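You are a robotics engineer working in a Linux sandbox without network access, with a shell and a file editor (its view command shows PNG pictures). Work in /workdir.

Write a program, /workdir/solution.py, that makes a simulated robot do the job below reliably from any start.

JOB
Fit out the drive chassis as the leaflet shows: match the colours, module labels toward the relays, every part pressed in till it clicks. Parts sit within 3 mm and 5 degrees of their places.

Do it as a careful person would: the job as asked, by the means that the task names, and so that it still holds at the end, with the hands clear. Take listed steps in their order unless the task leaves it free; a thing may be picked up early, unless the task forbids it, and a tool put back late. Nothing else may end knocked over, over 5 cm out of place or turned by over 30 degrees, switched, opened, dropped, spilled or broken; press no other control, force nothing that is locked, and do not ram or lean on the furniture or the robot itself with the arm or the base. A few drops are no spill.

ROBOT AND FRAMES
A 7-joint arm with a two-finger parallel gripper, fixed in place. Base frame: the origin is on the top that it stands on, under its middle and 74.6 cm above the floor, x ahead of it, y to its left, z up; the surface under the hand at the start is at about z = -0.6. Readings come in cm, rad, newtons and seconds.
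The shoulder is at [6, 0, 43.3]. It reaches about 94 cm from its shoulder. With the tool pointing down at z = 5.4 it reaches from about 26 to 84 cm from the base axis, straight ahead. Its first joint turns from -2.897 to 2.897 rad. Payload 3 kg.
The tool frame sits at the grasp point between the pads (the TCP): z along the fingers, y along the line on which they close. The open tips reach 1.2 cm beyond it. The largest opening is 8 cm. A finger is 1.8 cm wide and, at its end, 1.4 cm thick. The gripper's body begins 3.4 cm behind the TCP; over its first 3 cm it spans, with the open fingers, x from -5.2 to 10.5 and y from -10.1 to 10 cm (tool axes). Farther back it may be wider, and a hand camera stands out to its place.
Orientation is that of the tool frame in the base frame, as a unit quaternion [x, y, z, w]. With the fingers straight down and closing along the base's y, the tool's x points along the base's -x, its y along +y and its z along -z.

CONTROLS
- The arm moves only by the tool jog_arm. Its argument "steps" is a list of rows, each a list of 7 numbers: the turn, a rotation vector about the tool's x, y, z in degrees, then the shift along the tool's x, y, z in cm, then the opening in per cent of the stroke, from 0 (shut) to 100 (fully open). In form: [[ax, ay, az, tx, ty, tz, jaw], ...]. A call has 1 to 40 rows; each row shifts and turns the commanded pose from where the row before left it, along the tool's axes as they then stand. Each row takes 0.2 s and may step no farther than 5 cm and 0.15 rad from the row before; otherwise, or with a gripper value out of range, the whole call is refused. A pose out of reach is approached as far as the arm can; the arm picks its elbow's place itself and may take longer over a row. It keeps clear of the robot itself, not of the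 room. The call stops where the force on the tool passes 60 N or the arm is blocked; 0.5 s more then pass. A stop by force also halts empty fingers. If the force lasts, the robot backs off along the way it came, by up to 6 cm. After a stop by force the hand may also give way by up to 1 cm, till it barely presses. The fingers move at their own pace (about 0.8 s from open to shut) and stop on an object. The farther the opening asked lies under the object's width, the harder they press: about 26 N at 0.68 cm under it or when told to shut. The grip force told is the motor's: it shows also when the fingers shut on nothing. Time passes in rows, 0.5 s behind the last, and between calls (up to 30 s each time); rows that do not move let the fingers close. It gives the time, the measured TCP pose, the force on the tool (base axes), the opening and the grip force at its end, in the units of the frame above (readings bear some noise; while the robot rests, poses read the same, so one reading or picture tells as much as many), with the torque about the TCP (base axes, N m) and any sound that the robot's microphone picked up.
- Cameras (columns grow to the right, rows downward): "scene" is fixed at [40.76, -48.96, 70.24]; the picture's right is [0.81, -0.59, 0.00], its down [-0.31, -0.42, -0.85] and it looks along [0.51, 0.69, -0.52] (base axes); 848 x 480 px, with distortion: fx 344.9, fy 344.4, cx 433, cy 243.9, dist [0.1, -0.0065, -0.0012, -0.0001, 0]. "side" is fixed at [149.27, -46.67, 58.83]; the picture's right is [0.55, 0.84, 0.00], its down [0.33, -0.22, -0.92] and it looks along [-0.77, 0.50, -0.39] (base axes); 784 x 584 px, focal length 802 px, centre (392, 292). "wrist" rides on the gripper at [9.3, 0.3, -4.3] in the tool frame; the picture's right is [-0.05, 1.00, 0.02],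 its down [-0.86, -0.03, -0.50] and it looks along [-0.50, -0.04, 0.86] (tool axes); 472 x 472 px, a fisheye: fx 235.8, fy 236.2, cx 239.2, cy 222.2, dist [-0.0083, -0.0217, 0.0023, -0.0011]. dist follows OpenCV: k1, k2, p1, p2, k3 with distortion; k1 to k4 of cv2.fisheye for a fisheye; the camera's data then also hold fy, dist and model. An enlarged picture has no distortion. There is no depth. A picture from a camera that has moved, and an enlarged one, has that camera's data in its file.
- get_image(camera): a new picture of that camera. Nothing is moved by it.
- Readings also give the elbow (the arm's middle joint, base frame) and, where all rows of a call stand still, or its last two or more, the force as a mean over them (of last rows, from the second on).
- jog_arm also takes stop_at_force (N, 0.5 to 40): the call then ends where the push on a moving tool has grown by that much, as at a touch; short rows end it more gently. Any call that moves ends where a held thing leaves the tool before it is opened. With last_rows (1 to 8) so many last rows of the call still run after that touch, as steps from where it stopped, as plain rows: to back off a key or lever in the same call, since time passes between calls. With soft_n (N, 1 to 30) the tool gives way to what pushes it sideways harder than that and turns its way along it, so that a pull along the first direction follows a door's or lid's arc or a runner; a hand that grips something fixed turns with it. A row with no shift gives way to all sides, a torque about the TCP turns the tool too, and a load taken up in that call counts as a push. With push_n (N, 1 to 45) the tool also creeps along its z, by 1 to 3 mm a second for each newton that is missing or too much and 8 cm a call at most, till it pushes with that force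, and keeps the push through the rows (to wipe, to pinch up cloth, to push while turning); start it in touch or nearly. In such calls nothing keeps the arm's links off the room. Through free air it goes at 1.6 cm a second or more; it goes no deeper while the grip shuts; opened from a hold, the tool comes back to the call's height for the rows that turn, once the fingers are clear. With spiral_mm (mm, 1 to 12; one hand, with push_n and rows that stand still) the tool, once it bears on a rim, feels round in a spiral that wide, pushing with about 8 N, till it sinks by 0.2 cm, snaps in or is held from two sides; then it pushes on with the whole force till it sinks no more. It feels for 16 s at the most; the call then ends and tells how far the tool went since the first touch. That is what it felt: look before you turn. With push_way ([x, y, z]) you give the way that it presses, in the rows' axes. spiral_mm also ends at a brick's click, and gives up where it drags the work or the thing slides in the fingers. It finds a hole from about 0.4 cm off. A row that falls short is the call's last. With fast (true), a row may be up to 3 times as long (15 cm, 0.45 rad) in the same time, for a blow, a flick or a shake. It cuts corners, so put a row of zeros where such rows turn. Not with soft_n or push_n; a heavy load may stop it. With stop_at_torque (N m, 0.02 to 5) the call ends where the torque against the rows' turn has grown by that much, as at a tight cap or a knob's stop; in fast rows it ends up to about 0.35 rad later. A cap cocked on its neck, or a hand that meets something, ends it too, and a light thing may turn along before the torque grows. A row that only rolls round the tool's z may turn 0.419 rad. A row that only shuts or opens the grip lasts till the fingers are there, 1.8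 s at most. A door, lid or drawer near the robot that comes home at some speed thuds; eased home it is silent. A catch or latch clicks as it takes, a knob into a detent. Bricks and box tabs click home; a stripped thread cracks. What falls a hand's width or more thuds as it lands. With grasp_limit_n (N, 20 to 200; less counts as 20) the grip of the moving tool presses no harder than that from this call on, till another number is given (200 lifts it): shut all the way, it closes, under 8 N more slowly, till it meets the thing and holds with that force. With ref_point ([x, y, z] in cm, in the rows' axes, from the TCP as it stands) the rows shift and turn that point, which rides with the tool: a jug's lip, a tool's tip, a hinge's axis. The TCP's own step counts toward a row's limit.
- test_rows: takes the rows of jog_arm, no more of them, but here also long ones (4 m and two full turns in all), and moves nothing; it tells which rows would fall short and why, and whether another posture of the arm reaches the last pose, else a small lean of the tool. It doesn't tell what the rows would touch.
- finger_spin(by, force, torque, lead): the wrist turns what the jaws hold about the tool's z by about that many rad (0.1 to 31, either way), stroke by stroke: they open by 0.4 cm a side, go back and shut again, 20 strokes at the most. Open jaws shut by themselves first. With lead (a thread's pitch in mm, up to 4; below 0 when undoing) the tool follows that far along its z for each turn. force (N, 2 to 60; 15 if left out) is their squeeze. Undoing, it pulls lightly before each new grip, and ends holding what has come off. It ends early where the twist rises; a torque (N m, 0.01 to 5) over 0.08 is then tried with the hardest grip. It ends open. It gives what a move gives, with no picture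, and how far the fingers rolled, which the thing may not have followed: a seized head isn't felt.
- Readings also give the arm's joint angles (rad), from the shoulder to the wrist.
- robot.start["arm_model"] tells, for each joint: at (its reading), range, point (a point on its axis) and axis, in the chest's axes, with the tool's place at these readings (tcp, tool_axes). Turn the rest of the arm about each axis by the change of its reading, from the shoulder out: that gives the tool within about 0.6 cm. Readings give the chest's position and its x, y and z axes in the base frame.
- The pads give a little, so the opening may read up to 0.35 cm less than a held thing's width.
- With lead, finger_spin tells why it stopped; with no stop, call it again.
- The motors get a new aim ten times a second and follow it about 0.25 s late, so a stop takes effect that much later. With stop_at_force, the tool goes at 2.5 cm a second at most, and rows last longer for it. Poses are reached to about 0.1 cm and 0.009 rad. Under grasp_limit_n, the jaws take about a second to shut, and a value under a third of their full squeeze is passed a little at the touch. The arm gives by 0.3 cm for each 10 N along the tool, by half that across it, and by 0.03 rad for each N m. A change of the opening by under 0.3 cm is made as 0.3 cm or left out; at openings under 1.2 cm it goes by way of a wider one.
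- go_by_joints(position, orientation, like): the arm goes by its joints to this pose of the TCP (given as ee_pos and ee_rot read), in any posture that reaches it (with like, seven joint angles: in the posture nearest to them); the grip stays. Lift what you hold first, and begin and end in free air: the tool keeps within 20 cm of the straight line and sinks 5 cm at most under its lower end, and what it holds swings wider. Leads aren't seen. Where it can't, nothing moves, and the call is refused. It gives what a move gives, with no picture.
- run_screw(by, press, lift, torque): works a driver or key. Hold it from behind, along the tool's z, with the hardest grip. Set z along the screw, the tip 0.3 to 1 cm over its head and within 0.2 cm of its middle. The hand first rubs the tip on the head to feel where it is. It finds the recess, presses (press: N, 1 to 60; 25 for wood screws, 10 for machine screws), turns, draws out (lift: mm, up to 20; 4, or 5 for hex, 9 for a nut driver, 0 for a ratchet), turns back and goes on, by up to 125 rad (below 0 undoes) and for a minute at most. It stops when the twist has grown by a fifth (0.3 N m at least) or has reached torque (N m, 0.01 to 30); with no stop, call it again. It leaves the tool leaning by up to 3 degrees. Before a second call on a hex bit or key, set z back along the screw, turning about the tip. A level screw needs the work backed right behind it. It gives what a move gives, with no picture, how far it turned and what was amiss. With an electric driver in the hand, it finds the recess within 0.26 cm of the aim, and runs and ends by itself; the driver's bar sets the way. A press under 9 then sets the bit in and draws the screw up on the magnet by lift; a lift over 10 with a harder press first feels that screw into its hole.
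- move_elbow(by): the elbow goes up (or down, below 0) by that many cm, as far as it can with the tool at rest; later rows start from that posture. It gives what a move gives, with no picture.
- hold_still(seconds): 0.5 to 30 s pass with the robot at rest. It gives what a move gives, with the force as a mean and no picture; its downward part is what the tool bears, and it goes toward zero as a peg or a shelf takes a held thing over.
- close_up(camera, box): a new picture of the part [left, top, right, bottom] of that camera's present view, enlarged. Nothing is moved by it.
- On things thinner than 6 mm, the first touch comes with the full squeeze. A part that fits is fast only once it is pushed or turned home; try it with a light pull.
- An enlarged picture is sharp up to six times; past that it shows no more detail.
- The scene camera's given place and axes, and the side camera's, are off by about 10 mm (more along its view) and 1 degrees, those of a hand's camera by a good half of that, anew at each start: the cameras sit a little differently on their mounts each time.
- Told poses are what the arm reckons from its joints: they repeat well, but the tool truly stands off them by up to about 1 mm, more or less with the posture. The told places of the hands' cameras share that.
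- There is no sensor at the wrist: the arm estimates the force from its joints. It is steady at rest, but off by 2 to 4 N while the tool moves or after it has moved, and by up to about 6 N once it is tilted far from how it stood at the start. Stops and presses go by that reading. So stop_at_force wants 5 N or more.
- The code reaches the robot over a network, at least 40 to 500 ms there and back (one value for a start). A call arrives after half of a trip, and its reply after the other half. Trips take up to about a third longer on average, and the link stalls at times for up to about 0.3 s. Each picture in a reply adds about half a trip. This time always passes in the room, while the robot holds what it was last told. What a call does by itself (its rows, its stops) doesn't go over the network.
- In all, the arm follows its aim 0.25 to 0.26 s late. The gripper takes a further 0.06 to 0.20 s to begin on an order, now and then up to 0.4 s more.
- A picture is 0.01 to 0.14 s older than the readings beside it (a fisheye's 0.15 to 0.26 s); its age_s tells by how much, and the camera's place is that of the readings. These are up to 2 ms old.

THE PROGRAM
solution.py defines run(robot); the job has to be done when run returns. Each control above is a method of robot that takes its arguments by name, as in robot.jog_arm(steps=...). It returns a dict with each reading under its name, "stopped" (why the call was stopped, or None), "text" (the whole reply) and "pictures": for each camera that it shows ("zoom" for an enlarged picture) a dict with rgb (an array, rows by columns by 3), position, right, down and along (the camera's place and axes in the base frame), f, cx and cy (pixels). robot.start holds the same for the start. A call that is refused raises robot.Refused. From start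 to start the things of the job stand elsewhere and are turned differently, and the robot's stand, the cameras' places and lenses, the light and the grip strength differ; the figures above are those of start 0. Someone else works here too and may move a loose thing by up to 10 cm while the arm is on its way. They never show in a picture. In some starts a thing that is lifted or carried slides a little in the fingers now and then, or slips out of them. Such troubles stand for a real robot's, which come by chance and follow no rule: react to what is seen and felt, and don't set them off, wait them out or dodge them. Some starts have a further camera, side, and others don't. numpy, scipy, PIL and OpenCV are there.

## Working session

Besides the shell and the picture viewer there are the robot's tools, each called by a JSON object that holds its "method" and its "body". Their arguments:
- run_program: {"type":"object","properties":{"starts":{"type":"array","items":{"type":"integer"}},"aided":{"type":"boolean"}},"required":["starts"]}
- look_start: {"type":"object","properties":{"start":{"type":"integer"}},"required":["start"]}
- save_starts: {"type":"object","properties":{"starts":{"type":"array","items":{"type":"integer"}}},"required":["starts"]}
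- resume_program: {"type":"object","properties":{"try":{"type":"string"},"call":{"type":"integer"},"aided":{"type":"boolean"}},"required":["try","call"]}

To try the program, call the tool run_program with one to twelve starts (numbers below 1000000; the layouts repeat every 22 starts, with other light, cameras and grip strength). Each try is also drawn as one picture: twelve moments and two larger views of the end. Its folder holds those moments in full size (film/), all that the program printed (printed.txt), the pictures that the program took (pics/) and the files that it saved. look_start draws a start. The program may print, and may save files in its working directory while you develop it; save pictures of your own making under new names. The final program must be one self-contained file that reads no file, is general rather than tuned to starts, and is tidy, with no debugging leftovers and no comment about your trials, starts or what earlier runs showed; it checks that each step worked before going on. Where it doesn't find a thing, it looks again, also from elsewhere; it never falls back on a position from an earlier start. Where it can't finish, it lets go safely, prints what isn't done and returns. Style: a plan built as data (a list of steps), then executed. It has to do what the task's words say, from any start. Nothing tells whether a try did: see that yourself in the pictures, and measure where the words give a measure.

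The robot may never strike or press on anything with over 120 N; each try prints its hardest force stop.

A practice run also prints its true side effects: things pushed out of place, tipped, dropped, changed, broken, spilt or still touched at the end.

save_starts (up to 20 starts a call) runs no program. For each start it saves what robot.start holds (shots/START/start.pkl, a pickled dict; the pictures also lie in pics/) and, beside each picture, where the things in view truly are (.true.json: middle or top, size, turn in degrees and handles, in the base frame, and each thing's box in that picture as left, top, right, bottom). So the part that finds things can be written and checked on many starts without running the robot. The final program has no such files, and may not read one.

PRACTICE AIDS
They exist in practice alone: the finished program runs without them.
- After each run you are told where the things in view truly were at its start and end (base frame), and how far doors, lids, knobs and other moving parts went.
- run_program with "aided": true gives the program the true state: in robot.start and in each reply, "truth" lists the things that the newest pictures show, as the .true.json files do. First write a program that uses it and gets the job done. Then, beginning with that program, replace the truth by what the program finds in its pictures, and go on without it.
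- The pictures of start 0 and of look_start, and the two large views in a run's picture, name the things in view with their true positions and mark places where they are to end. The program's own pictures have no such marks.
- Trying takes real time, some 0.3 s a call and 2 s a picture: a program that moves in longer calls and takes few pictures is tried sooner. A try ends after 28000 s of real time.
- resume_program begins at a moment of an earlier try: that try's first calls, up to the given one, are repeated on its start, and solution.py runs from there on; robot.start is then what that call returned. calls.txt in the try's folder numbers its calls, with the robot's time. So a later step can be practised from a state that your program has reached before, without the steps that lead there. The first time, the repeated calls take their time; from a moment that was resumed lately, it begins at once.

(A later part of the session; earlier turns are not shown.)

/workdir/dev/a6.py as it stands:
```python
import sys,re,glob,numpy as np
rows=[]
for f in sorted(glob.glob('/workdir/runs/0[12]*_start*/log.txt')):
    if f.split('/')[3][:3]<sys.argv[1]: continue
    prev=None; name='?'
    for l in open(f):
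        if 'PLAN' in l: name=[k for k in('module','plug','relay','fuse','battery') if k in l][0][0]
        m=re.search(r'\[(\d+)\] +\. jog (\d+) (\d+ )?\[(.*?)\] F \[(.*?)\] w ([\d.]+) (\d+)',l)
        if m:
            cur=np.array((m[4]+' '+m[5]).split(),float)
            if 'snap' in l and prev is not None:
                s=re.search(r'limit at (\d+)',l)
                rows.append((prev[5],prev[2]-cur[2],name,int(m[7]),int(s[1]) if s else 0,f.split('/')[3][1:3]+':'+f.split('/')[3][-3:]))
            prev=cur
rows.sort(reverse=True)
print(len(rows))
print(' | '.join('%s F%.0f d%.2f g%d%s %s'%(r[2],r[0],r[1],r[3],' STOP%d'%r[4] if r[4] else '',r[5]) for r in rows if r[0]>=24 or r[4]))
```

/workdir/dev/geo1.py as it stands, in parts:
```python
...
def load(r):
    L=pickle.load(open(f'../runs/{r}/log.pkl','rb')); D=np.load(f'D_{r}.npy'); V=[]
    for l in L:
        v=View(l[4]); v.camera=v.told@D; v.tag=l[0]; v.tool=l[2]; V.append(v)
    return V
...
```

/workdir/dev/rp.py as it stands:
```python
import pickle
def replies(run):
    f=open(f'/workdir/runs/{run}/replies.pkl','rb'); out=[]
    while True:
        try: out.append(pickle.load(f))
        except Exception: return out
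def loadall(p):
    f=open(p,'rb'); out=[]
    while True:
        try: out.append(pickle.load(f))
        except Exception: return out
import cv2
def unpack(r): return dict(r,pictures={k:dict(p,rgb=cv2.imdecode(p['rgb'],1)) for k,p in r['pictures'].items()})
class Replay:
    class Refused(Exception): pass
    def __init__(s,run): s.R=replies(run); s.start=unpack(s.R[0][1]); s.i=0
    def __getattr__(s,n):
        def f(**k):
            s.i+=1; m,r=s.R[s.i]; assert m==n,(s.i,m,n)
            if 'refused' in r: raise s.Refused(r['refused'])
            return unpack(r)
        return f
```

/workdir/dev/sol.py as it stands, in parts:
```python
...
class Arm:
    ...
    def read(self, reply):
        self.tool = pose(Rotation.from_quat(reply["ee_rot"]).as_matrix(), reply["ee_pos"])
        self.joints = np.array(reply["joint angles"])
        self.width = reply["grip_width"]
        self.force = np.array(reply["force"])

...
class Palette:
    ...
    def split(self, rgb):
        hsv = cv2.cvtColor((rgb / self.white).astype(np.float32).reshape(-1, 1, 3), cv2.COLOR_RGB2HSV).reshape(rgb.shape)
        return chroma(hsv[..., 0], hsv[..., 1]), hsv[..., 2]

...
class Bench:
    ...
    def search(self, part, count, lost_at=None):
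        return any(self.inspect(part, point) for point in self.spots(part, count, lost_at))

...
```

```bash
cd /workdir/dev && W=200 ./lg 017_start149 178 206; echo; W=200 ./lg 017_start145 1100 1124
```

```text
[178] . go_ 0 [32.55 64.57 12.88] F [-1. 1. -0.] w 8.0 0 
[179] . hol 0 [32.58 64.56 12.88] F [-1. 1. -0.] w 8.0 0 
[180] INSPECT white plug [35.5 62. 0.93] 0.85 [35.57 62.63 0.56] up[ 1. -0.02 0.01]
[180] PLAN white module y-29/+60 o1.6 w5.95>stand:6 tcp[0.81 0. 0.93] to[63. -5. 2.71] 287
[181] . jog 1 [32.58 64.57 12.87] F [-1. 1. 0.] w 7.5 0 
[182] . go_ 0 [49.75 46.57 13.05] F [ 0. 2. -0.] w 7.5 0 
[183] . go_ 0 [57.64 25.94 13.67] F [-2. 2. -0.] w 7.5 0 
[184] . go_ 0 [57.14 6.66 14.86] F [-3. -1. 1.] w 7.5 0 
[185] . go_ 0 [57.2 6.74 11.39] F [-3. -1. 1.] w 7.5 0 
[186] . hol 0 [57.19 6.73 11.42] F [-2. -1. 2.] w 7.5 0 
[187] sight 0.97 d[ 0.01 -0.03 -0.03] r[ 0. 0. -0.1]
[188] . jog 15 12 [57.2 6.68 4.28] F [-2. -1. 1.] w 7.5 0 
[189] sight 0.94 d[-0. 0. -0.] r[0. 0. 0.1]
[190] . jog 2 [57.22 6.68 3.93] F [-0. 1. 2.] w 7.5 0 
[191] . jog 9 8 [57.27 6.63 1.87] F [-2. 0. 0.] w 7.5 0 
[192] truth white power module (56.5, 7.3, 1.0) -170.0 90
[192] . jog 1 [57.26 6.64 1.88] F [-2. 0. 1.] w 5.95 25 
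[193] truth white power module (56.4, 7.3, 3.0) 134.0 90
[193] . jog 6 [57.24 6.64 3.85] F [-2. 0. -0.] w 5.95 25 
[194] truth white power module (56.4, 7.4, 11.5) 93.0 90
[194] . jog 8 [57.22 6.68 12.38] F [-0. 0. 0.] w 5.95 24 
[195] truth white power module (56.5, 7.4, 14.9) 144.0 90
[195] . go_ 0 [57.25 6.64 15.81] F [-2. -0. 0.] w 5.95 25 
[196] truth white power module (57.1, 2.5, 14.6) 60.0 62
[196] . go_ 0 [57.95 2.28 15.69] F [-1. 1. 0.] w 5.95 25 
[197] truth white power module (29.8, -22.6, 2.8) -30.0 44
[197] . go_ 0 [58.44 1.26 15.45] F [-1. 0. 1.] w 4.45 0 heard: thud stopped: the held thing left the tool
[197] SETBACK the held thing left the tool; the commanded pose is now the measured one
white module: the held thing left the tool; the commanded pose is now the measured one
[198] truth white power module (29.2, -24.4, 1.0) -69.0 90
[198] . hol 0 [58.48 1.23 15.43] F [0. 0. 2.] w 1.45 0 
[199] . jog 6 [58.49 1.22 17.44] F [-1. 0. 2.] w 0.0 21 
[200] . jog 3 [58.46 1.23 20.4 ] F [-0. -1. 0.] w 0.0 21 
[200] SETBACK it slipped out
white module: it slipped out
[201] . hol 0 [58.46 1.23 20.49] F [-1. 0. 1.] w 0.0 21 
[202] . jog 1 [58.46 1.23 20.49] F [-1. 0. 1.] w 0.0 21 
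[202] let go at [57.75 1.4 19.39] up[0.61 0.54 0.58] in holder [54.25 -8.95 16.25] click False
[203] . jog 6 [58.38 1.31 22.46] F [0. 1. 2.] w 0.0 21 
[204] . jog 3 [58.37 1.23 25.43] F [-1. -1. 0.] w 0.0 22 
[205] . go_ 0 [62.27 5.59 12.99] F [-1. 1. 2.] w 0.0 21 
[206] . hol 0 [62.28 5.57 13.01] F [-1. 1. 2.] w 0.0 21 

[1100] truth red flat fuse (22.4, 53.6, -0.3) -151.0 85
[1100] . jog 1 [23.05 53.88 0.77] F [-2. -1. -1.] w 4.2 0 
[1100] let go at [22.43 53.5 -0.31] up[1. 0. 0.07] in holder [55.97 14.3 -2.82] click False
[1101] . jog 6 [23.09 53.83 2.77] F [-1. -0. -2.] w 4.2 0 
[1102] . jog 7 [23.03 53.76 10.7 ] F [-1. -0. -1.] w 4.2 0 
[1102] PLAN red fuse y+48/-37 o1.6 w2.96>slot:11 tcp[1.06 0. 1.39] to[60.37 29.85 1.78] 1368
[1103] . jog 1 [23.04 53.78 10.68] F [-2. -0. -1.] w 4.61 0 
[1104] . go_ 0 [23.03 53.75 12.92] F [-1. -1. -2.] w 4.61 0 
[1105] . go_ 0 [25.24 53.56 12.92] F [-1. -1. -2.] w 4.61 0 
[1106] . go_ 0 [23.59 54.16 12.94] F [ 0. -3. 0.] w 4.61 0 
[1107] . go_ 0 [23.64 54.2 10.87] F [-1. -2. 0.] w 4.61 0 
[1108] . hol 0 [23.65 54.2 10.89] F [-1. -2. -0.] w 4.61 0 
[1109] sight 0.95 d[-0.04 0.06 0.02] r[-0. 0. -0.8]
[1110] . jog 17 12 [23.67 54.16 2.49] F [-1. -2. -1.] w 4.61 0 
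[1111] sight 0.96 d[-0. -0.01 0.03] r[-0. 0. 0.]
[1112] . jog 1 [23.65 54.18 2.15] F [-1. -2. 0.] w 4.61 0 
[1113] . jog 5 8 [23.64 54.16 1.03] F [-1. -2. 1.] w 4.61 0 
[1114] truth red flat fuse (22.4, 53.5, -0.3) -150.0 85
[1114] . jog 1 [23.64 54.16 1.04] F [-1. -2. 1.] w 2.9 22 
[1115] truth red flat fuse (22.4, 53.5, 1.7) -150.0 85
[1115] . jog 6 [23.65 54.13 2.99] F [-2. -2. -1.] w 2.9 22 
[1116] truth red flat fuse (22.4, 53.5, 10.2) -151.0 85
[1116] . jog 8 [23.65 54.13 11.49] F [-2. -1. 0.] w 2.9 22 
[1117] truth red flat fuse (22.5, 53.5, 17.5) -150.0 85
[1117] . go_ 0 [23.71 54.14 18.79] F [-0. -3. 0.] w 2.9 22 
[1118] truth red flat fuse (47.6, 84.2, -24.5) 137.0 109
[1118] . go_ 0 [40.35 47.28 13.96] F [ 2. -5. 0.] w 1.1 0 heard: thud stopped: the held thing left the tool
[1118] SETBACK the held thing left the tool; the commanded pose is now the measured one
red fuse: the held thing left the tool; the commanded pose is now the measured one
[1119] truth red flat fuse (30.4, 91.2, -63.3) -98.0 89
[1119] . hol 0 [39.89 47.63 14.11] F [-2. -1. -0.] w 0.0 8 heard: thud, thud
[1120] truth red flat fuse (30.3, 91.3, -63.3) -101.0 88
[1120] . jog 1 [39.88 47.63 14.11] F [-2. -1. -1.] w 0.0 7 
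[1120] let go at [38.9 47.88 12.58] up[ 0.69 -0.51 0.51] in holder [43.9 1.47 10.23] click False
[1121] . jog 6 [39.9 47.64 16.06] F [-1. -1. -1.] w 0.0 7 
[1122] . jog 3 [39.9 47.68 19.07] F [-1. -0. -1.] w 0.0 7 
[1123] . go_ 0 [44. 54.77 16.55] F [-0. -1. -1.] w 0.0 7 
[1124] . hol 0 [44.02 54.77 16.59] F [-0. -1. -1.] w 0.0 7 
```

```bash
cd /workdir/dev && export OMP_NUM_THREADS=1 OPENBLAS_NUM_THREADS=1 && cat D.py mk.py; ls sets; ls ../runs | tr '\n' ' '; ls ../runs/016_start142 ../runs/017_start149
```

```text
from S import *
from rp import *
class Run:
    def __init__(s,name):
        s.name=name; s.R,s.snaps=pickle.load(open(name,'rb')) if name.endswith('.pkl') else (replies(name),loadall(f'/workdir/runs/{name}/snaps.pkl')); s.start=unpack(s.R[0][1]); s.shapes={}
    def at(s,n,label=None): return [x for x in s.snaps if x['n']<=n and (label is None or x['label']==label)][-1]
    def view(s,d):
        v=View.__new__(View); v.__dict__.update(d); v.hand=Boxes(*d['hand']); v.rgb=list(unpack(s.R[d['n']][1])['pictures'].values())[0]['rgb']; return v
    def bench(s,x):
        b=Bench(Arm(s)); b.resize(x['scale']/b.scale); b.parts=kit(b.chassis,MODULE_COLOURS,FUSE_COLOURS); a=b.arm
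        a.tool=a.aim=x['tool']; a.joints=x['joints']; a.width=x['width']; a.mount_error=x['mount']
        for p in b.parts: p.shape=s.shapes.setdefault(p.kind,part_shape(b.scale,p.kind))
        for t,T,k in zip(b.fixtures+b.parts,x['Ts'],x['seated']): t.T=T; t.seated=k
        b.palette=Palette.__new__(Palette); vars(b.palette).update(x['palette']); b.from_edge=s.snaps[0]['edge']
        return b,(b.fixtures+b.parts)[x['i']],[s.view(d) for d in x['views']]
    def truth(s,n,thing,T):
        t=s.R[n][1].get('truth') or []; t=[x for x in (t.get('things',[]) if isinstance(t,dict) else t) if thing.kind in x['name']]
        return min(t,key=lambda x:np.linalg.norm(x['centre']-T[:3,3]),default=None)
def show(ims,cols=4,w=380,labels=None): montage(ims,'/workdir/pics/m1.png',cols,w,labels)
def plan_map(b,p,c,half=20,px=500,marks=()):
    im=np.full((px,px,3),255,np.uint8); k=px/2/half
    U=lambda q:np.round(np.c_[px/2-(q[:,1]-c[1])*k,px/2-(q[:,0]-c[0])*k]).astype(np.int32)
    cs=np.array(list(itertools.product((-1,1),repeat=3)))
    for t,bx in [(None,ROBOT_STAND)]+[(t,t.boxes()) for t in b.fixtures+b.parts if t.T is not None]:
        for T,h in zip(bx.poses,bx.halves): cv2.polylines(im,[cv2.convexHull(U(apply(T,cs*h)))],True,(0,0,255) if t is p else (0,140,0) if t in b.parts else (90,90,90),1,cv2.LINE_AA)
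    for a,w in marks: cv2.arrowedLine(im,*map(tuple,U(np.array([a,a+w])).tolist()),(255,0,0),1,cv2.LINE_AA)
    return im
from D import *
import os
os.makedirs('/workdir/dev/sets',exist_ok=True)
for nm in sys.argv[1:]:
    r=Run(nm); keep={0}
    for x in r.snaps:
        if x['label'] in('measure','sight','inspect','check_seated') and x['n']<2700: keep|={d['n'] for d in x['views']}|{x['n']}
    out=[]
    for n,(m,rep) in enumerate(r.R[:2700]):
        if n not in keep: rep={k:v for k,v in rep.items() if k not in('pictures','truth')}
        elif n:
            for p in rep['pictures'].values(): p['rgb']=cv2.imencode('.jpg',cv2.imdecode(p['rgb'],1),[cv2.IMWRITE_JPEG_QUALITY,98,cv2.IMWRITE_JPEG_SAMPLING_FACTOR,0x111111])[1].ravel()
        out.append((m,rep))
    pickle.dump((out,[x for x in r.snaps if x['n']<2700]),open(f'sets/{nm}.pkl','wb'))
015_start111.pkl
015_start116.pkl
015_start117.pkl
015_start119.pkl
016_start132.pkl
016_start134.pkl
016_start135.pkl
016_start136.pkl
016_start137.pkl
016_start140.pkl
016_start142.pkl
016_start144.pkl
016_start146.pkl
016_start147.pkl
016_start151.pkl
016_start153.pkl
002_start1 004_start0 005_start1 006_start1 007_start1 007_start5 008_start110 008_start111 009_start110 009_start112 010_start111 010_start113 010_start114 010_start115 010_start116 010_start117 010_start118 010_start119 010_start122 010_start125 010_start129 010_start131 011_start116 011_start119 012_start119 013_start119 014_start110 014_start119 014_start131 015_start111 015_start116 015_start117 015_start119 016_start132 016_start134 016_start135 016_start136 016_start137 016_start140 016_start142 016_start144 016_start146 016_start147 016_start151 016_start153 017_start135 017_start142 017_start143 017_start144 017_start145 017_start146 017_start148 017_start149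 017_start150 017_start151 017_start152 017_start153 ../runs/016_start142:
calls.txt
film
film.png
log.txt
pics
printed.txt
replies.pkl
snaps.pkl
solution.py

../runs/017_start149:
calls.txt
film
film.png
log.txt
pics
printed.txt
replies.pkl
snaps.pkl
solution.py
```

```bash
cd /workdir/dev && export OMP_NUM_THREADS=1 OPENBLAS_NUM_THREADS=1 && (python3 mk.py 017_start143 017_start145 017_start149 & python3 mk.py 017_start150 017_start152 017_start146; wait); cat > a7.py <<'E'
# where lost parts landed, relative to the hand
import sys,re,glob,pickle,numpy as np
from scipy.spatial.transform import Rotation as Ro
np.set_printoptions(precision=1,suppress=True,linewidth=200)
for f in sorted(glob.glob('sets/*.pkl')):
    nm=f[5:-4]
    if nm[:3]<sys.argv[1]: continue
    L=open(f'/workdir/runs/{nm}/log.txt').read().split('\n')
    if not any('left the tool' in l for l in L): continue
    R=pickle.load(open(f,'rb'))[0]
    for i,l in enumerate(L):
        if 'PLAN' in l: plan=l.split('PLAN ')[1]
        m=re.match(r'\[(\d+)\] +\. (\w+)',l)
        if m and 'left the tool' in l:
            n=int(m[1]); kind=[k for k in('module','plug','relay','fuse','battery') if k in plan][0]; col=plan.split()[0] if kind in('module','plug','fuse') else kind
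            rep=R[n][1]; pr=[r for _,r in R[:n] if 'ee_pos' in r][-1]
            tr=[(int(re.match(r'\[(\d+)',x)[1]),np.array(eval(re.search(r'\(.*?\)',x)[0]))) for x in L[max(0,i-4):i+14] if 'truth' in x and col in x and (kind in x.replace('plug-in',''))]
            tr=[t for k,t in tr if n<=k<=n+3]
            if not tr: print(nm,n,plan[:30],'?'); continue
            p=np.array(rep['ee_pos']); A=Ro.from_quat(rep['ee_rot']).as_matrix(); d=tr[-1]-p; d0=tr[0]-p
            y=A[:,1]*(1,1,0); y/=np.linalg.norm(y); x=np.cross(y,[0,0,-1]); B=np.array([x,y])
            mv=p-pr['ee_pos']; tilt=np.degrees(np.arctan2(A[:,2]@x,-A[2,2]))
            rot=np.degrees((Ro.from_quat(rep['ee_rot'])*Ro.from_quat(pr['ee_rot']).inv()).magnitude())
            print(nm[1:3]+':'+nm[-3:],n,kind[:3],re.search(r'[xyz][+-]\d+/[+-]\d+',plan)[0],re.search(r'tcp\[.*?\]',plan)[0].replace('  ',' '),m[2],'g%.0f'%pr['finger_force'],'z%.0f'%p[2],'tilt%+.0f'%tilt,'mv',B@mv,'rot%.0f'%rot,'first',B@d0,'end',B@d,'FLOOR' if tr[-1][2]<-9 else '')
E
python3 a7.py 015 | sed 's/  */ /g'
```

```text
15:116 193 mod x+0/+0 tcp[0. 0.79 0.3 ] go_ g68 z13 tilt+0 mv [-4.8 21. ] rot19 first [13.9 -1.7] end [13.2 -2.4] 
015_start116 835 relay K1 y+45/-45 o1.6 w2.69>s ?
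15:116 860 rel y+46/-45 tcp[0.96 0. 0.86] go_ g68 z14 tilt-45 mv [ 0.1 -0. ] rot0 first [1.8 0.1] end [1.8 0.1] 
15:116 994 rel y+14/+15 tcp[-0.08 0. 0.94] go_ g68 z13 tilt+15 mv [-5.2 1.7] rot50 first [ 0.5 -0.3] end [ 0.5 -0.3] 
15:116 1234 fus y-40/+44 tcp[1.07 0. 1.35] jog g67 z10 tilt+44 mv [0. 0.] rot1 first [-0.4 -0.1] end [-0.4 -0.1] 
15:117 319 mod y-30/+60 tcp[0.82 0. 0.94] go_ g25 z15 tilt-13 mv [-1.3 1.8] rot35 first [ 3.2 -3.4] end [ 2.7 -3.4] 
15:117 518 mod y-29/+60 tcp[-0.82 0. 0.94] go_ g24 z18 tilt-21 mv [-0.3 1.1] rot14 first [-0.9 0.7] end [-0.9 0.6] 
15:117 694 plu y-30/+60 tcp[1.07 0. 0.67] go_ g24 z18 tilt-29 mv [0.2 1.8] rot34 first [5.5 0.6] end [5.5 0.6] 
15:117 824 plu x-1/+0 tcp[0. 0. 1.35] jog g24 z9 tilt-1 mv [ 0. -0.] rot0 first [-0.1 0. ] end [-0.1 0. ] 
16:134 634 plu x+0/+0 tcp[0. 0. 1.37] go_ g49 z14 tilt+0 mv [-32.2 2.5] rot67 first [ 2.7 -0.8] end [ 2.7 -0.8] 
16:136 1070 rel y-38/+52 tcp[0.99 0. 0.18] jog g68 z7 tilt+52 mv [0. 0.] rot0 first [-2.2 0.1] end [-2.2 0.1] 
16:137 366 mod y-30/+60 tcp[-0.83 0. 1.76] go_ g53 z15 tilt+61 mv [0. 0.] rot1 first [ 0.4 -0. ] end [ 0.5 -0.1] 
16:137 538 plu y-30/+60 tcp[1.09 0. 0.68] go_ g53 z16 tilt-29 mv [ 0.1 -0.2] rot1 first [ 8.5 -5.4] end [ 8.4 -5.3] 
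16:137 705 plu y-7/-7 tcp[0.92 0. 0.49] go_ g53 z13 tilt-7 mv [ 8.5 -15.9] rot44 first [-3. 4.4] end [-4. 3.2] 
16:142 458 mod y-29/+60 tcp[0.83 0. 0.96] go_ g63 z20 tilt+60 mv [ 12.5 -13.5] rot78 first [ 19.8 -26.6] end [ -3.2 -202. ] FLOOR
16:142 1795 plu x+0/+0 tcp[0. 0. 1.37] jog g63 z10 tilt-0 mv [-0. -0.] rot0 first [-2.5 0.1] end [-2.5 0.1] 
16:142 1822 plu x-30/+60 tcp[0. 0.79 0.68] go_ g63 z17 tilt+23 mv [0.9 0.1] rot78 first [-2.8 10.8] end [-2.8 10.8] Traceback (most recent call last):
  File "/workdir/dev/a7.py", line 16, in <module>
    rep=R[n][1]; pr=[r for _,r in R[:n] if 'ee_pos' in r][-1]
        ~^^^
IndexError: list index out of range
```

```bash
cd /workdir/dev && export OMP_NUM_THREADS=1 OPENBLAS_NUM_THREADS=1 && sed -i "s/if m and 'left the tool' in l:/if m and 'left the tool' in l and int(m[1])<len(R):/" a7.py && python3 a7.py 016 | sed 's/  */ /g' | tail -n +9
```

```text
16:153 281 mod y+5/-7 tcp[ 0.57 0. -0.04] go_ g39 z12 tilt-7 mv [-0. 0.] rot0 first [10.4 0.6] end [10.4 0.6] 
16:153 1278 fus y-40/+45 tcp[1.23 0. 1.33] jog g39 z11 tilt-41 mv [-0.1 -0. ] rot0 first [ 0.1 -0. ] end [ 0.1 -0. ] 
17:143 534 plu x+0/+0 tcp[0. 0. 1.35] go_ g21 z13 tilt+0 mv [-2.7 21.4] rot5 first [-0.6 -6.8] end [-0.6 -6.8] 
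17:143 899 rel x-1/+0 tcp[0. 0. 2.26] jog g23 z12 tilt-0 mv [-0. -0.] rot0 first [ 0. -0.] end [ 0. -0.] 
17:145 572 plu x+0/+0 tcp[0. 0. 1.36] jog g23 z12 tilt-0 mv [-0. -0.] rot0 first [0.1 0.1] end [0.1 0.1] 
17:145 710 rel y-32/+60 tcp[1.02 0. 1.47] jog g22 z12 tilt-32 mv [0. 0.] rot0 first [2.4 2.8] end [2.5 2.7] 
17:145 923 rel y-31/+60 tcp[1.53 0. 0.15] go_ g22 z12 tilt+60 mv [0. 0.] rot0 first [2.1 8.2] end [2.1 8.2] 
17:145 1118 fus y+48/-37 tcp[1.06 0. 1.39] go_ g22 z14 tilt+19 mv [ -5.9 -17. ] rot44 first [-32.5 19. ] end [-26.4 36.7] FLOOR
17:149 197 mod y-29/+60 tcp[0.81 0. 0.93] go_ g25 z15 tilt+15 mv [ 1. -0.5] rot8 first [22.9 29.4] end [24.7 30. ] 
17:149 984 mod x+0/+0 tcp[0. 0.78 1.86] jog g24 z11 tilt+0 mv [ 0. -0.] rot0 first [0.8 0. ] end [0.8 0. ] 
17:150 243 mod y-30/+60 tcp[0.83 0. 0.96] jog g22 z11 tilt-30 mv [-0.1 0.1] rot0 first [0.7 1.4] end [0.7 1.4] 
017_start150 335 orange module y+0/+0 o1.6 w6.3 ?
17:150 612 plu x+0/+0 tcp[0. 0. 1.37] go_ g21 z14 tilt+0 mv [-17.4 -8.4] rot39 first [13.3 2.1] end [13.3 2. ] 
17:150 1128 fus y-25/+60 tcp[1.14 0. 1.31] go_ g20 z12 tilt-26 mv [0.3 0.9] rot7 first [-10.1 -0.7] end [-10.3 -0.8] 
17:150 1243 fus x+0/+0 tcp[0. 0. 2.04] jog g28 z12 tilt-0 mv [-0.1 -0. ] rot0 first [ 3.2 -0. ] end [11.4 -0.1] 
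017_start152 228 white module x+0/+0 o1.6 w2.56 ?
17:152 885 rel x-1/+0 tcp[0. 0. 2.27] jog g0 z8 tilt-1 mv [-0. -0.] rot0 first [-0.1 2.7] end [-0.1 2.7] 
17:152 910 rel y+6/+6 tcp[ 0.8 0. -0.04] jog g24 z10 tilt+6 mv [ 0. -0.] rot0 first [-1. 2.9] end [-1. 2.9] 
```

```bash
cd /workdir/dev && W=170 ./lg 017_start152 882 887; echo; grep -h "left the tool" ../runs/01[67]*/log.txt | grep " \. " | sed 's/  */ /g; s/stopped.*//; s/\[[^]]*\] F//' | awk '{printf "%s | ", $0}' | cut -c1-3000; echo; W=170 ./lg 016_start142 452 461; tail -c 600 ../runs/017_start149/calls.txt | head -3; sed -n 195,200p ../runs/017_start149/calls.txt | cut -c1-250;  sed -n 1116,1121p ../runs/017_start145/calls.txt | cut -c1-250
```

```text
[882] . jog 6 8 [52.54 38.58 5.07] F [-0. -0. 2.] w 3.76 0 
[883] truth plug-in relay (52.5, 38.6, 2.8) -81.0 0
[883] . jog 1 [52.57 38.55 5.07] F [-0. -0. 2.] w 1.99 24 
[884] truth plug-in relay (52.4, 38.6, 4.7) -81.0 1
[884] . jog 6 [52.51 38.58 7.04] F [1. 1. 0.] w 2.06 0 
[885] truth plug-in relay (52.8, 35.9, 2.5) 98.0 91
[885] . jog 6 [52.46 38.58 7.51] F [ 0. 1. -1.] w 0.0 25 stopped in row 1: the held thing left the tool
[885] SETBACK stopped in row 1: the held thing left the tool; the commanded pose is now the measured one
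relay K2: stopped in row 1: the held thing left the tool; the commanded pose is now the measured one
[886] . hol 0 [52.46 38.59 7.52] F [-0. 1. -0.] w 0.0 25 
[887] . jog 1 [52.46 38.58 7.52] F [-0. 1. -0.] w 0.0 24 
[887] let go at [52.43 38.62 5.23] up[-0.02 -0.02 1. ] in holder [24.46 3.95 2.01] click True

[634] . go_ 0  [ 2. 0. -1.] w 0.0 38  | [1070] . jog 13 15  [ 1. -0. 0.] w 0.0 51  | [366] . go_ 0  [-2. 3. -4.] w 2.22 0 heard: thud  | [538] . go_ 0  [1. 2. 0.] w 0.0 37  | [705] . go_ 0  [-1. -4. -0.] w 0.0 36  | [458] . go_ 0  [4. 3. 0.] w 0.73 0 heard: thud  | [1795] . jog 6  [-0. 2. -1.] w 0.0 48  | [1822] . go_ 0  [-2. -2. -1.] w 0.0 48 heard: thud  | [3803] . go_ 0  [-1. -1. -0.] w 0.0 48  | [6026] . go_ 0  [-1. 1. 0.] w 0.0 48 heard: thud  | [281] . go_ 0  [-1. -0. 0.] w 0.84 0 heard: thud  | [1278] . jog 7  [-1. 0. 0.] w 0.0 27  | [534] . go_ 0  [-0. -2. 0.] w 0.0 2  | [899] . jog 6  [ 2. -1. -0.] w 0.76 0  | [572] . jog 7  [-2. -0. -1.] w 0.22 0 heard: thud  | [710] . jog 8  [-0. -1. -2.] w 2.04 0 heard: thud  | [923] . go_ 0  [-0. -3. -0.] w 0.91 0 heard: thud  | [1118] . go_ 0  [ 2. -5. 0.] w 1.1 0 heard: thud  | [197] . go_ 0  [-1. 0. 1.] w 4.45 0 heard: thud  | [984] . jog 8  [-0. 1. 1.] w 1.15 0  | [243] . jog 7  [-2. 1. -0.] w 4.76 0  | [335] . jog 8  [-0. 2. -2.] w 5.15 0  | [612] . go_ 0  [-3. 2. 0.] w 0.31 0  | [1128] . go_ 0  [-2. 2. 1.] w 1.36 0 heard: thud  | [1243] . jog 12 15  [-3. 3. -1.] w 0.0 10  | [228] . jog 6  [ 0. 0. -3.] w 1.06 0  | [885] . jog 6  [ 0. 1. -1.] w 0.0 25  | [910] . jog 6  [ 1. -1. 1.] w 1.22 0  | 

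[452] . jog 9 8 [ 35.37 -22.22 1.93] F [-1. 2. 2.] w 8.0 0 
[453] truth teal drive module (36.4, -22.4, 1.1) -106.0 90
[453] . jog 1 [ 35.36 -22.22 1.92] F [-1. 2. 2.] w 6.38 63 
[454] truth teal drive module (36.5, -22.3, 3.1) -76.0 90
[454] . jog 6 [ 35.35 -22.16 3.91] F [ 1. 2. -3.] w 6.38 63 
[455] truth teal drive module (36.5, -22.4, 11.6) -65.0 90
[455] . jog 8 [ 35.39 -22.25 12.36] F [-1. 2. -1.] w 6.38 63 
[456] truth teal drive module (36.4, -22.4, 19.1) -102.0 90
[456] . go_ 0 [ 35.36 -22.27 19.91] F [ 0. 2. -1.] w 6.38 63 
[457] truth teal drive module (51.8, -20.3, 17.5) -26.0 77
[457] . go_ 0 [ 51.31 -21.12 18.44] F [-2. -1. -0.] w 6.38 63 
[458] truth teal drive module (43.4, -72.0, -10.5) 43.0 120
[458] . go_ 0 [ 47.24 -39.09 19.93] F [4. 3. 0.] w 0.73 0 heard: thud stopped: the held thing left the tool
[458] SETBACK the held thing left the tool; the commanded pose is now the measured one
teal module: the held thing left the tool; the commanded pose is now the measured one
[459] truth teal drive module (110.3, -193.0, -67.9) 24.0 56
[459] . hol 0 [ 47.24 -39.09 19.95] F [4. 4. 0.] w 0.0 48 heard: thud, thud
[460] truth teal drive module (151.1, -212.5, -72.0) 26.0 96
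[460] . jog 1 [ 47.24 -39.09 19.95] F [4. 4. 0.] w 0.0 48 
[460] let go at [ 46.52 -39.51 18.94] up[ 0.01 -0. 1. ] in holder [-56.41 11.03 14.48] click True
[461] truth teal drive module (151.2, -212.3, -72.9) -106.0 90
[461] . jog 6 [ 47.26 -39.13 21.95] F [ 4. 1. -2.] w 0.0 48 
_up
2032 3040.8 s go_by_joints
2033 3042.1 s hold_still
195 294.6 s go_by_joints
196 296.9 s go_by_joints
197 298.3 s go_by_joints
198 299.6 s hold_still
199 301.5 s jog_arm
200 302.8 s jog_arm
1116 1681.9 s jog_arm
1117 1683.3 s go_by_joints
1118 1685.4 s go_by_joints
1119 1686.7 s hold_still
1120 1687.7 s jog_arm
1121 1689.6 s jog_arm
```

```bash
cd /workdir/dev; cat src/70_scene.py
```

```text
# ---------------------------------------------------------------- what is known of the bench

SURVEY = [(bearing, 46, 0, 25) for bearing in (-10, 22, 54, 86)] + [(bearing, 58, 180, 34) for bearing in (74, 44, 14, -16)]
WIDER_SURVEY = [(bearing, 44, 90, 10) for bearing in (-45, -10, 25, 60, 95)]
REACHES = (0.8, 0.55, 0.4, 0.25, 0.15, 0.1, 0.07)


def slab(top):
    return Boxes(pose(at=(0, 0, top - 20)), (300, 300, 20))


class Bench:
    """Finds the fixtures and chooses places to look from."""

    def __init__(self, arm):
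        self.arm = arm
        self.scale = 0.965
        self.fixtures = [Thing(kind, kind, seated=True) for kind in ("leaflet", "chassis", *TRAY_SLOTS)]
        self.leaflet, self.chassis, *self.trays = self.fixtures
        self.parts = []
        self.overview = []
        self.palette = None
        self.maps = {}
        self.from_edge = None
        self.resize(1.0)

    @property
    def table(self):
        return self.leaflet.T[2, 3]

    def resize(self, factor):
        self.scale *= factor
        self.leaflet.shape, self.chassis.shape = leaflet_shape(), chassis_shape(self.scale)
        for tray in self.trays:
            tray.shape = tray_shape(self.scale, tray.kind)

    def things(self, *left_out):
        return sum((thing.boxes() for thing in self.fixtures + self.parts
                    if thing.T is not None and thing not in left_out), ROBOT_STAND)

    def obstacles(self, *left_out):
        return self.things(*left_out) + slab(self.table)

    def planned(self):
        """The room that the modules take up once they and their plugs are in."""
        block = Shape(self.scale, 1.0)
        block.solid(2 * MODULE_X[-1] + 2.6, span(MODULE_Y, 6.4), (0, 8.0))
        block.solid(2 * MODULE_X[-1] + 1.6, span(MODULE_Y + PLUG_ON_MODULE[1], 3.2), (0, 9.9))
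        return block.solids.moved(self.chassis.T)

    def go_to_station(self, bearing, radius, yaw, pitch):
        """Takes the camera to a place high above the bench. Tells whether it got there."""
        arm, known = self.arm, all(thing.T is not None for thing in self.fixtures)
        obstacles = self.things() + slab(self.table + 10) if known else ROBOT_STAND + slab(29)
        eye = arm.model.shoulder * (1, 1, 0) + radius * heading(bearing * DEG) + 52 * Z
        return arm.travel(arm.with_camera_at(eye, arm.facing_down(eye, yaw, pitch)), obstacles)

    def sweep(self, stations):
        """Pictures of the whole bench from these stations."""
        arm, views = self.arm, []
        for station in stations:
            foot, way = arm.model.shoulder * (1, 1, 0), heading(station[0] * DEG)
            if self.go_to_station(*station):
                arm.settle()
                views += [arm.wide_view(), arm.close_view(foot + 40 * way, 20), arm.close_view(foot + 70 * way, 25)]
        return views

    def set_mount(self, error, views):
        self.arm.mount_error = error
        for view in views:
            view.camera = view.told @ error

    def search_fixtures(self, views, features):
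        """The fixtures' rough poses."""
        def fits(thing, guesses, screens):
            return [fit_pose(thing.shape, T, views, screens, (1.0, 0.7, 0.5), LEVEL) for T in guesses]

        def merit(choice):
            overlaps = sum(gap(A, B)[0] < 15 for (A, _), (B, _) in itertools.combinations(choice, 2))
            return sum(agreement for _, agreement in choice) - overlaps

        leaflet = max(fits(self.leaflet, locate_leaflet(features), ROBOT_STAND), key=lambda fit: fit[1])[0]
        tall = ROBOT_STAND + self.leaflet.shape.solids.moved(leaflet)
        options = [fits(thing, locate(thing.shape, views, tall), tall) for thing in self.fixtures[1:]]
        return [leaflet] + [T for T, _ in max(itertools.product(*options), key=merit)]

    def place_fixtures(self, views):
        """Calibrates the camera on the views and finds the fixtures in them. Tells whether all are there."""
        error, features = triangulate(views)
        self.set_mount(error, views)
        found = self.search_fixtures(views, features)
        for thing, T in zip(self.fixtures, found):
            thing.T = shifted(T, (found[2][2, 3] - T[2, 3]) * Z)
        for reach in (0.5, 0.4, 0.3, 0.25, 0.2, 0.15, 0.1, 0.08):
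            factor, change = adjust(self.fixtures, views, reach)
            self.resize(factor)
            self.set_mount(self.arm.mount_error @ change, views)
        return all(self.agreement(thing, views) > 0.7 for thing in self.fixtures)

    def agreement(self, thing, views):
        return fit_pose(thing.shape, thing.T, views, self.things(thing), (0.5,), LEVEL)[1]

    def find_fixtures(self):
        self.arm.jog(shifted(self.arm.aim, Z * max(0, 42 - self.arm.tool[2, 3])), 4)
        for stations in (SURVEY, WIDER_SURVEY):
            self.overview += self.sweep(stations)
            if self.place_fixtures(self.overview) and self.place_fixtures(self.overview + self.chassis_views()):
                return
        raise Setback("the chassis, a tray or the leaflet wasn't found")

    def relocate(self, holder, T):
        """Gives a thing a new pose, and moves along what is seated in it. Gives the change."""
        change, carried = T @ inverse(holder.T), [holder]
        for thing in carried:
            thing.T = change @ thing.T
            carried += [part for part in self.parts if part.seated and part.holder is thing]
        return change

    def refit(self, holder, views, held=None):
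        """Fits a level thing anew, near where it was. Gives the change of its pose."""
        screens = self.things(holder, held).near(holder.T[:3, 3], 30)
        fits = [fit_pose(holder.shape, holder.T, views, screens, REACHES[first:], LEVEL) for first in (4, 2, 0)]
        T, agreement = max(fits, key=lambda fit: fit[1])
        if agreement < 0.5:
            raise Setback(f"the {holder.name} isn't where it was")
        return self.relocate(holder, T)

    def resurvey(self, stations):
        """Looks over the whole bench again. Follows fixtures that were moved, and forgets parts that are gone."""
        views = self.sweep(stations)
        if any(self.agreement(thing, views) < 0.7 for thing in self.fixtures) and stations is SURVEY:
            before = [thing.T for thing in self.fixtures]
            found = self.search_fixtures(views, triangulate(views)[1])
            for thing, T, was in zip(self.fixtures, found, before):
                self.relocate(thing, shifted(T, (was[2, 3] - T[2, 3]) * Z))
        for part in self.parts:
            if part.T is not None and not part.seated:
                rgb, shares = body_colours(part.shape, part.T, views, self.things(part))
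                if shares @ self.palette.likeness(part.colour, rgb) < 0.15:
                    part.T = None
        self.map_colours(views)

    def viewpoints(self, point, distance, leans):
        """Tool poses from which the camera sees the point, and the directions from the point to it."""
        arm = self.arm
        sights = np.array([Z] + [unit(Z + slope * heading(angle * DEG)) for slope in (0.35, 0.7) for angle in range(0, 360, 30)])
        rivals = [part for part in self.parts if part.T is not None and np.linalg.norm(part.T[:3, 3] - point) < 1.5]
        sights = sights[(self.things(*rivals).first_hit(point, sights) > distance) | (sights[:, 2] == 1)]
        axes = np.array([arm.facing_down(point, yaw, *lean) for yaw in range(0, 360, 45) for lean in leans])
        sight, axis = (index.ravel() for index in np.indices((len(sights), len(axes))))
        looking = -(sights[sight, None] @ axes[axis])[:, 0]
        clear = (looking @ arm.mount[:3, 2] > np.cos(33 * DEG)) & (looking[:, 0] > -0.55)
        return arm.with_camera_at(point + distance * sights[sight[clear]], axes[axis[clear]]), sights[sight[clear]]

    def visit(self, tools, costs):
        """Takes the arm to the cheapest of these poses above the work that it can reach. Gives its index, or None."""
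        arm, obstacles = self.arm, self.things() + slab(self.table + 8)
        roomy = np.flatnonzero(room_for(hand_boxes(arm.width) + arm.load, tools, obstacles).min(1) > 1.5)
        order = roomy[np.argsort(costs[roomy])]
        for chosen in np.split(order, range(40, len(order), 40)) if len(order) else ():
            postures, strain = arm.model.postures(tools[chosen], obstacles, arm.joints)
            for i in np.argsort(costs[chosen] + strain)[:min(3, np.isfinite(strain).sum())]:
                if arm.travel(tools[chosen[i]], obstacles, postures[i]):
                    arm.settle()
                    return chosen[i]
        return None

    def chassis_views(self):
        """Looks at the chassis with the hand turned and leant in many ways, which fixes the camera's mount."""
        middle = apply(self.chassis.T, 5 * Z)
        tools, _ = self.viewpoints(middle, 21, [(0, 0), (-30, 0), (40, 0), (0, 35), (0, -35)])
        costs, views = np.zeros(len(tools)), []
        for _ in range(8):
            if (visited := self.visit(tools, costs)) is None:
                break
            costs += 4 * np.exp(dot(tools[:, :3, :3], tools[visited, :3, :3]).sum(1) - 3)
            views.append(self.arm.close_view(apply(self.chassis.T, 2 * Z), 11))
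        return views

    def look_round(self, point, radius):
        """Yields close pictures of a place: from above, then from well separated directions."""
        arm = self.arm
        tools, sights = self.viewpoints(point, 20, [(0, 0), (-25, 0), (25, 0), (45, 0)])
        costs = 0.3 * (3 - dot(tools[:, :3, :3], arm.tool[:3, :3]).sum(1)) + 3 * (1 + tools[:, 2, 2])
        for steepness in itertools.chain([-20], itertools.repeat(3)):
            if (visited := self.visit(tools, costs + steepness * sights[:, 2])) is None:
                return
            costs += 8 * np.exp(8 * (sights @ sights[visited] - 1))
            yield arm.close_view(point, radius)

    def look_over_chassis(self):
        """Fits the chassis anew to three pictures of it, and gives them."""
        views = list(itertools.islice(self.look_round(apply(self.chassis.T, 5 * Z), 12), 3))
        if not views:
            raise Setback("the chassis can't be looked at")
        self.refit(self.chassis, views)
        return views

    def colours_at(self, points, screens):
        """What the overview shows at these points, wherever it sees them."""
        found = []
        for view in self.overview:
            pixels = view.project(points)
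            seen = view.shows(pixels) & ((screens + view.hand).first_hit(view.eye, points - view.eye) > 0.995)
            found.append(sample(view.rgb, pixels[seen]))
        return np.concatenate(found)

    def learn_palette(self):
        grid = np.array(list(itertools.product(np.arange(-20, 21), np.arange(-14, 15), [0])))
        paper = self.colours_at(apply(self.leaflet.T @ LEAFLET_FACE, grid + 15 * Y), self.things())
        paper = paper[(paper.min(1) > np.median(paper.min(1))) & (paper.max(1) < 250)]
        mat = self.colours_at(apply(self.chassis.T, 1.5 * grid), self.things())
        tray = self.colours_at(apply(self.trays[0].T, 0.4 * grid + TRAY_TOP * Z), self.things())
        self.palette = Palette(*(np.median(colours, 0) for colours in (paper, mat, tray)))

    def map_colours(self, views):
        """Lays the views on the map at the heights that parts reach to, leaving out the leaflet."""
        screens = ROBOT_STAND + self.trays[0].boxes() + self.trays[1].boxes()
        self.maps = {height: [] for height in (1.3, 2.4, 3.6, 4.8, 6.4)}
        for view, (height, layers) in itertools.product(views, self.maps.items()):
            laid, weight = from_above(view, view.rgb, self.table + height, screens, self.leaflet.boxes().grown(0.3))
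            seen = weight > 0.3
            layers.append((seen, laid[seen], weight[seen] ** 2 * (1 if view.fisheye is None else 0.3)))

    def colour_map(self, colour, height):
        """How much of the colour each cell of the map shows, and whether it was seen."""
        total, weights = np.zeros((2,) + MAP_CELLS.shape[:2])
        for seen, rgb, weight in self.maps[height]:
            total[seen] += weight * self.palette.likeness(colour, rgb)
            weights[seen] += weight
        return total / (weights + 0.05), weights / (weights + 0.05)

    def spots(self, part, count, lost_at=None):
        """Places that have a patch of the part's colour and size and no other part, the best first."""
        size, heights = (1.7, (2.4, 6.4)) if part.kind == "module" else (0.6, (1.3, 2.4, 3.6, 4.8))
        found = []
        for height in heights:
            share, seen = self.colour_map(part.colour, height)
            middle, around, counted = (cv2.GaussianBlur(layer ** 2, (0, 0), times * size / CELL)
                                       for layer, times in ((share, 1), (share, 3), (seen, 3)))
            response = middle - 1.5 * around / (counted + 0.01)
            for cell in peaks(response, 30, 1.5):
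                foot = np.array([*MAP_CELLS[cell], self.table])
                under = [thing for thing in self.fixtures if thing.boxes().distances(foot[None] + Z).min() < 0]
                middle = 0.6 * height if part.kind == "module" else 3.0 if under or height > 3 else 1.1
                likely = 1 if lost_at is None else 1 + 4 * np.exp(-np.linalg.norm((foot - lost_at)[:2]) / 12)
                found.append((response[cell] * likely * (0.2 if self.chassis in under else 1), foot + middle * Z))
        taken, chosen = self.things(part, *self.fixtures).grown(0.3), []
        for response, point in sorted(found, key=lambda spot: -spot[0]):
            if (response > 0.002 and np.isinf(taken.first_hit(point + 60 * Z, -Z[None])[0])
                    and all(np.linalg.norm(point - other) > 1 + 2 * size for other in chosen)):
                chosen.append(point)
        return chosen[:count]

    def fit_part(self, part, T, views, reaches=None, stiffness=FREE):
        """Fits the part from this pose. Gives its pose and a score from 0 to 1 by edges, colour and support.

        Colour counts only in a free fit: the others follow a known part, often in the hand's shade.
        """
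        screens = self.things(part).near(T[:3, 3], 30)
        reaches = reaches or REACHES[0 if part.kind == "module" else 2:]
        sharpest = max(view.resolution(T[:3, 3]) for view in views)
        T, score = fit_pose(part.shape, T, views, screens, np.maximum(reaches, 1.5 / sharpest), stiffness)
        if stiffness is FREE:
            score *= self.palette.fits(part.colour, *body_colours(part.shape, T, views, screens))
        fixed = self.obstacles(part, *(other for other in self.parts if not other.seated))
        sunk = -room_for(part.shape.solids[:1], T, fixed.near(T[:3, 3], 6)).min()
        return T, score * np.clip(1.25 - sunk, 0, 1)

    def track(self, part, expected, views, stiffness=FREE):
        """Fits the part near where it is expected, from more guesses the worse it fits. Gives its pose and score."""
        def merit(fit):
            return fit[1] - np.dot(gap(fit[0], expected), (0.06, 0.002))

        def around(T, shift, angle, count):
            sight, across = unit(T[:3, 3] - views[-1].eye), self.arm.tool[:3, 1]
            ways = np.c_[[angle * across * (stiffness is not LEVEL), 0 * Z, 0 * Z],
                         [0 * Z, shift * sight, shift * np.cross(sight, across)]]
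            steps = np.unique(np.array(list(itertools.product(range(-count, count + 1), repeat=3))) @ ways, axis=0)
            return [self.fit_part(part, nudged(T, step), views, REACHES[4 - count:], stiffness) for step in steps]

        best = max((self.fit_part(part, expected, views, REACHES[first:], stiffness) for first in (4, 2, 1)), key=merit)
        for shift, enough in ((0.25, 0.86), (0.7, 0.75)):
            if best[1] < enough or gap(best[0], expected)[0] > 0.3:
                best = max([best] + around(best[0], shift, 0.4 * shift, 1), key=merit)
        if best[1] < 0.75 and self.arm.holding:
            best = max([best] + around(expected, 0.3 * part.shape.high[2], 0.2, 3), key=merit)
        return best if best[1] > 0.86 else max([best] + around(best[0], 0.3, 0.12, 1), key=merit)

    def right_way_round(self, part, T, views):
        """This pose, or one with the part's body turned end for end if that explains clearly more edges."""
        shape, screens = part.shape, self.things(part).near(T[:3, 3], 30)
        middle = pose(at=shape.skin[shape.paint == "body", 2].mean() * Z)
        best, most = T, evidence(shape, T, views, screens) + 8
        for axis in (X, Y, Z) if part.kind == "module" else (X,):
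            turned, score = self.fit_part(part, T @ middle @ pose(turn(np.pi * axis)) @ inverse(middle), views)
            if score > 0.7 and (amount := evidence(shape, turned, views, screens)) > most:
                best, most = turned, amount
        return best

    def recognise(self, part, point, views):
        """Searches the views for the part near the point, however it lies. Gives its pose and score."""
        best = pose(at=point), 0.0
        for resting in (True, False, True):
            if best[1] < 0.85:
                guesses = rough_poses(part.shape, orientations(part.kind, resting), best[0][:3, 3] if resting else point,
                                      views, partial(self.palette.likeness, part.colour), 5)
                best = max([best] + [self.fit_part(part, T, views) for T in guesses], key=lambda fit: fit[1])
        return best

    def inspect(self, part, point):
        """Looks closely for the part near the point, and notes its pose. Tells whether it is there."""
        sights = self.look_round(point, np.linalg.norm(part.shape.high) + 2)
        views, T, score = list(itertools.islice(sights, 2)), None, 0
        if views and part.T is not None:
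            T, score = self.fit_part(part, part.T, views)
        if views and score < 0.85:
            T, score = max((T, score), self.recognise(part, point, views), key=lambda fit: fit[1])
        if 0.3 < score < 0.85:
            views += itertools.islice(sights, 1)
            T, score = max(self.track(part, T, views), self.recognise(part, T[:3, 3], views), key=lambda fit: fit[1])
        part.T = self.right_way_round(part, T, views) if score > 0.7 else None
        return part.T is not None

    def search(self, part, count, lost_at=None):
        return any(self.inspect(part, point) for point in self.spots(part, count, lost_at))

    def find(self, part):
        """Finds the part where it was, else on new maps of the bench."""
        lost_at = None if part.T is None else part.T[:3, 3]
        if lost_at is not None and self.inspect(part, lost_at):
            return
        for stations, count in ((SURVEY, 5), (WIDER_SURVEY, 8)):
            self.resurvey(stations)
            if self.search(part, count, lost_at):
                return
        raise Setback("it wasn't found")

    def find_parts(self):
        self.learn_palette()
        self.map_colours(self.overview)
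        mat = cv2.erode((self.colour_map("mat", 1.3)[0] > 0.6).astype(np.uint8), np.ones((5, 5)))
        outline = max(cv2.findContours(mat, cv2.RETR_EXTERNAL, cv2.CHAIN_APPROX_SIMPLE)[0], key=cv2.contourArea)
        mat = cv2.fillConvexPoly(np.zeros_like(mat), cv2.convexHull(outline), 1)
        self.from_edge = CELL * cv2.distanceTransform(mat, cv2.DIST_L2, 5)
        shapes = {part.kind: part_shape(self.scale, part.kind) for part in self.parts}
        for part in self.parts:
            part.shape = shapes[part.kind]
        for part in sorted(self.parts, key=lambda part: (part.colour not in TINTS, -part.shape.high.prod())):
            self.search(part, 4)
```

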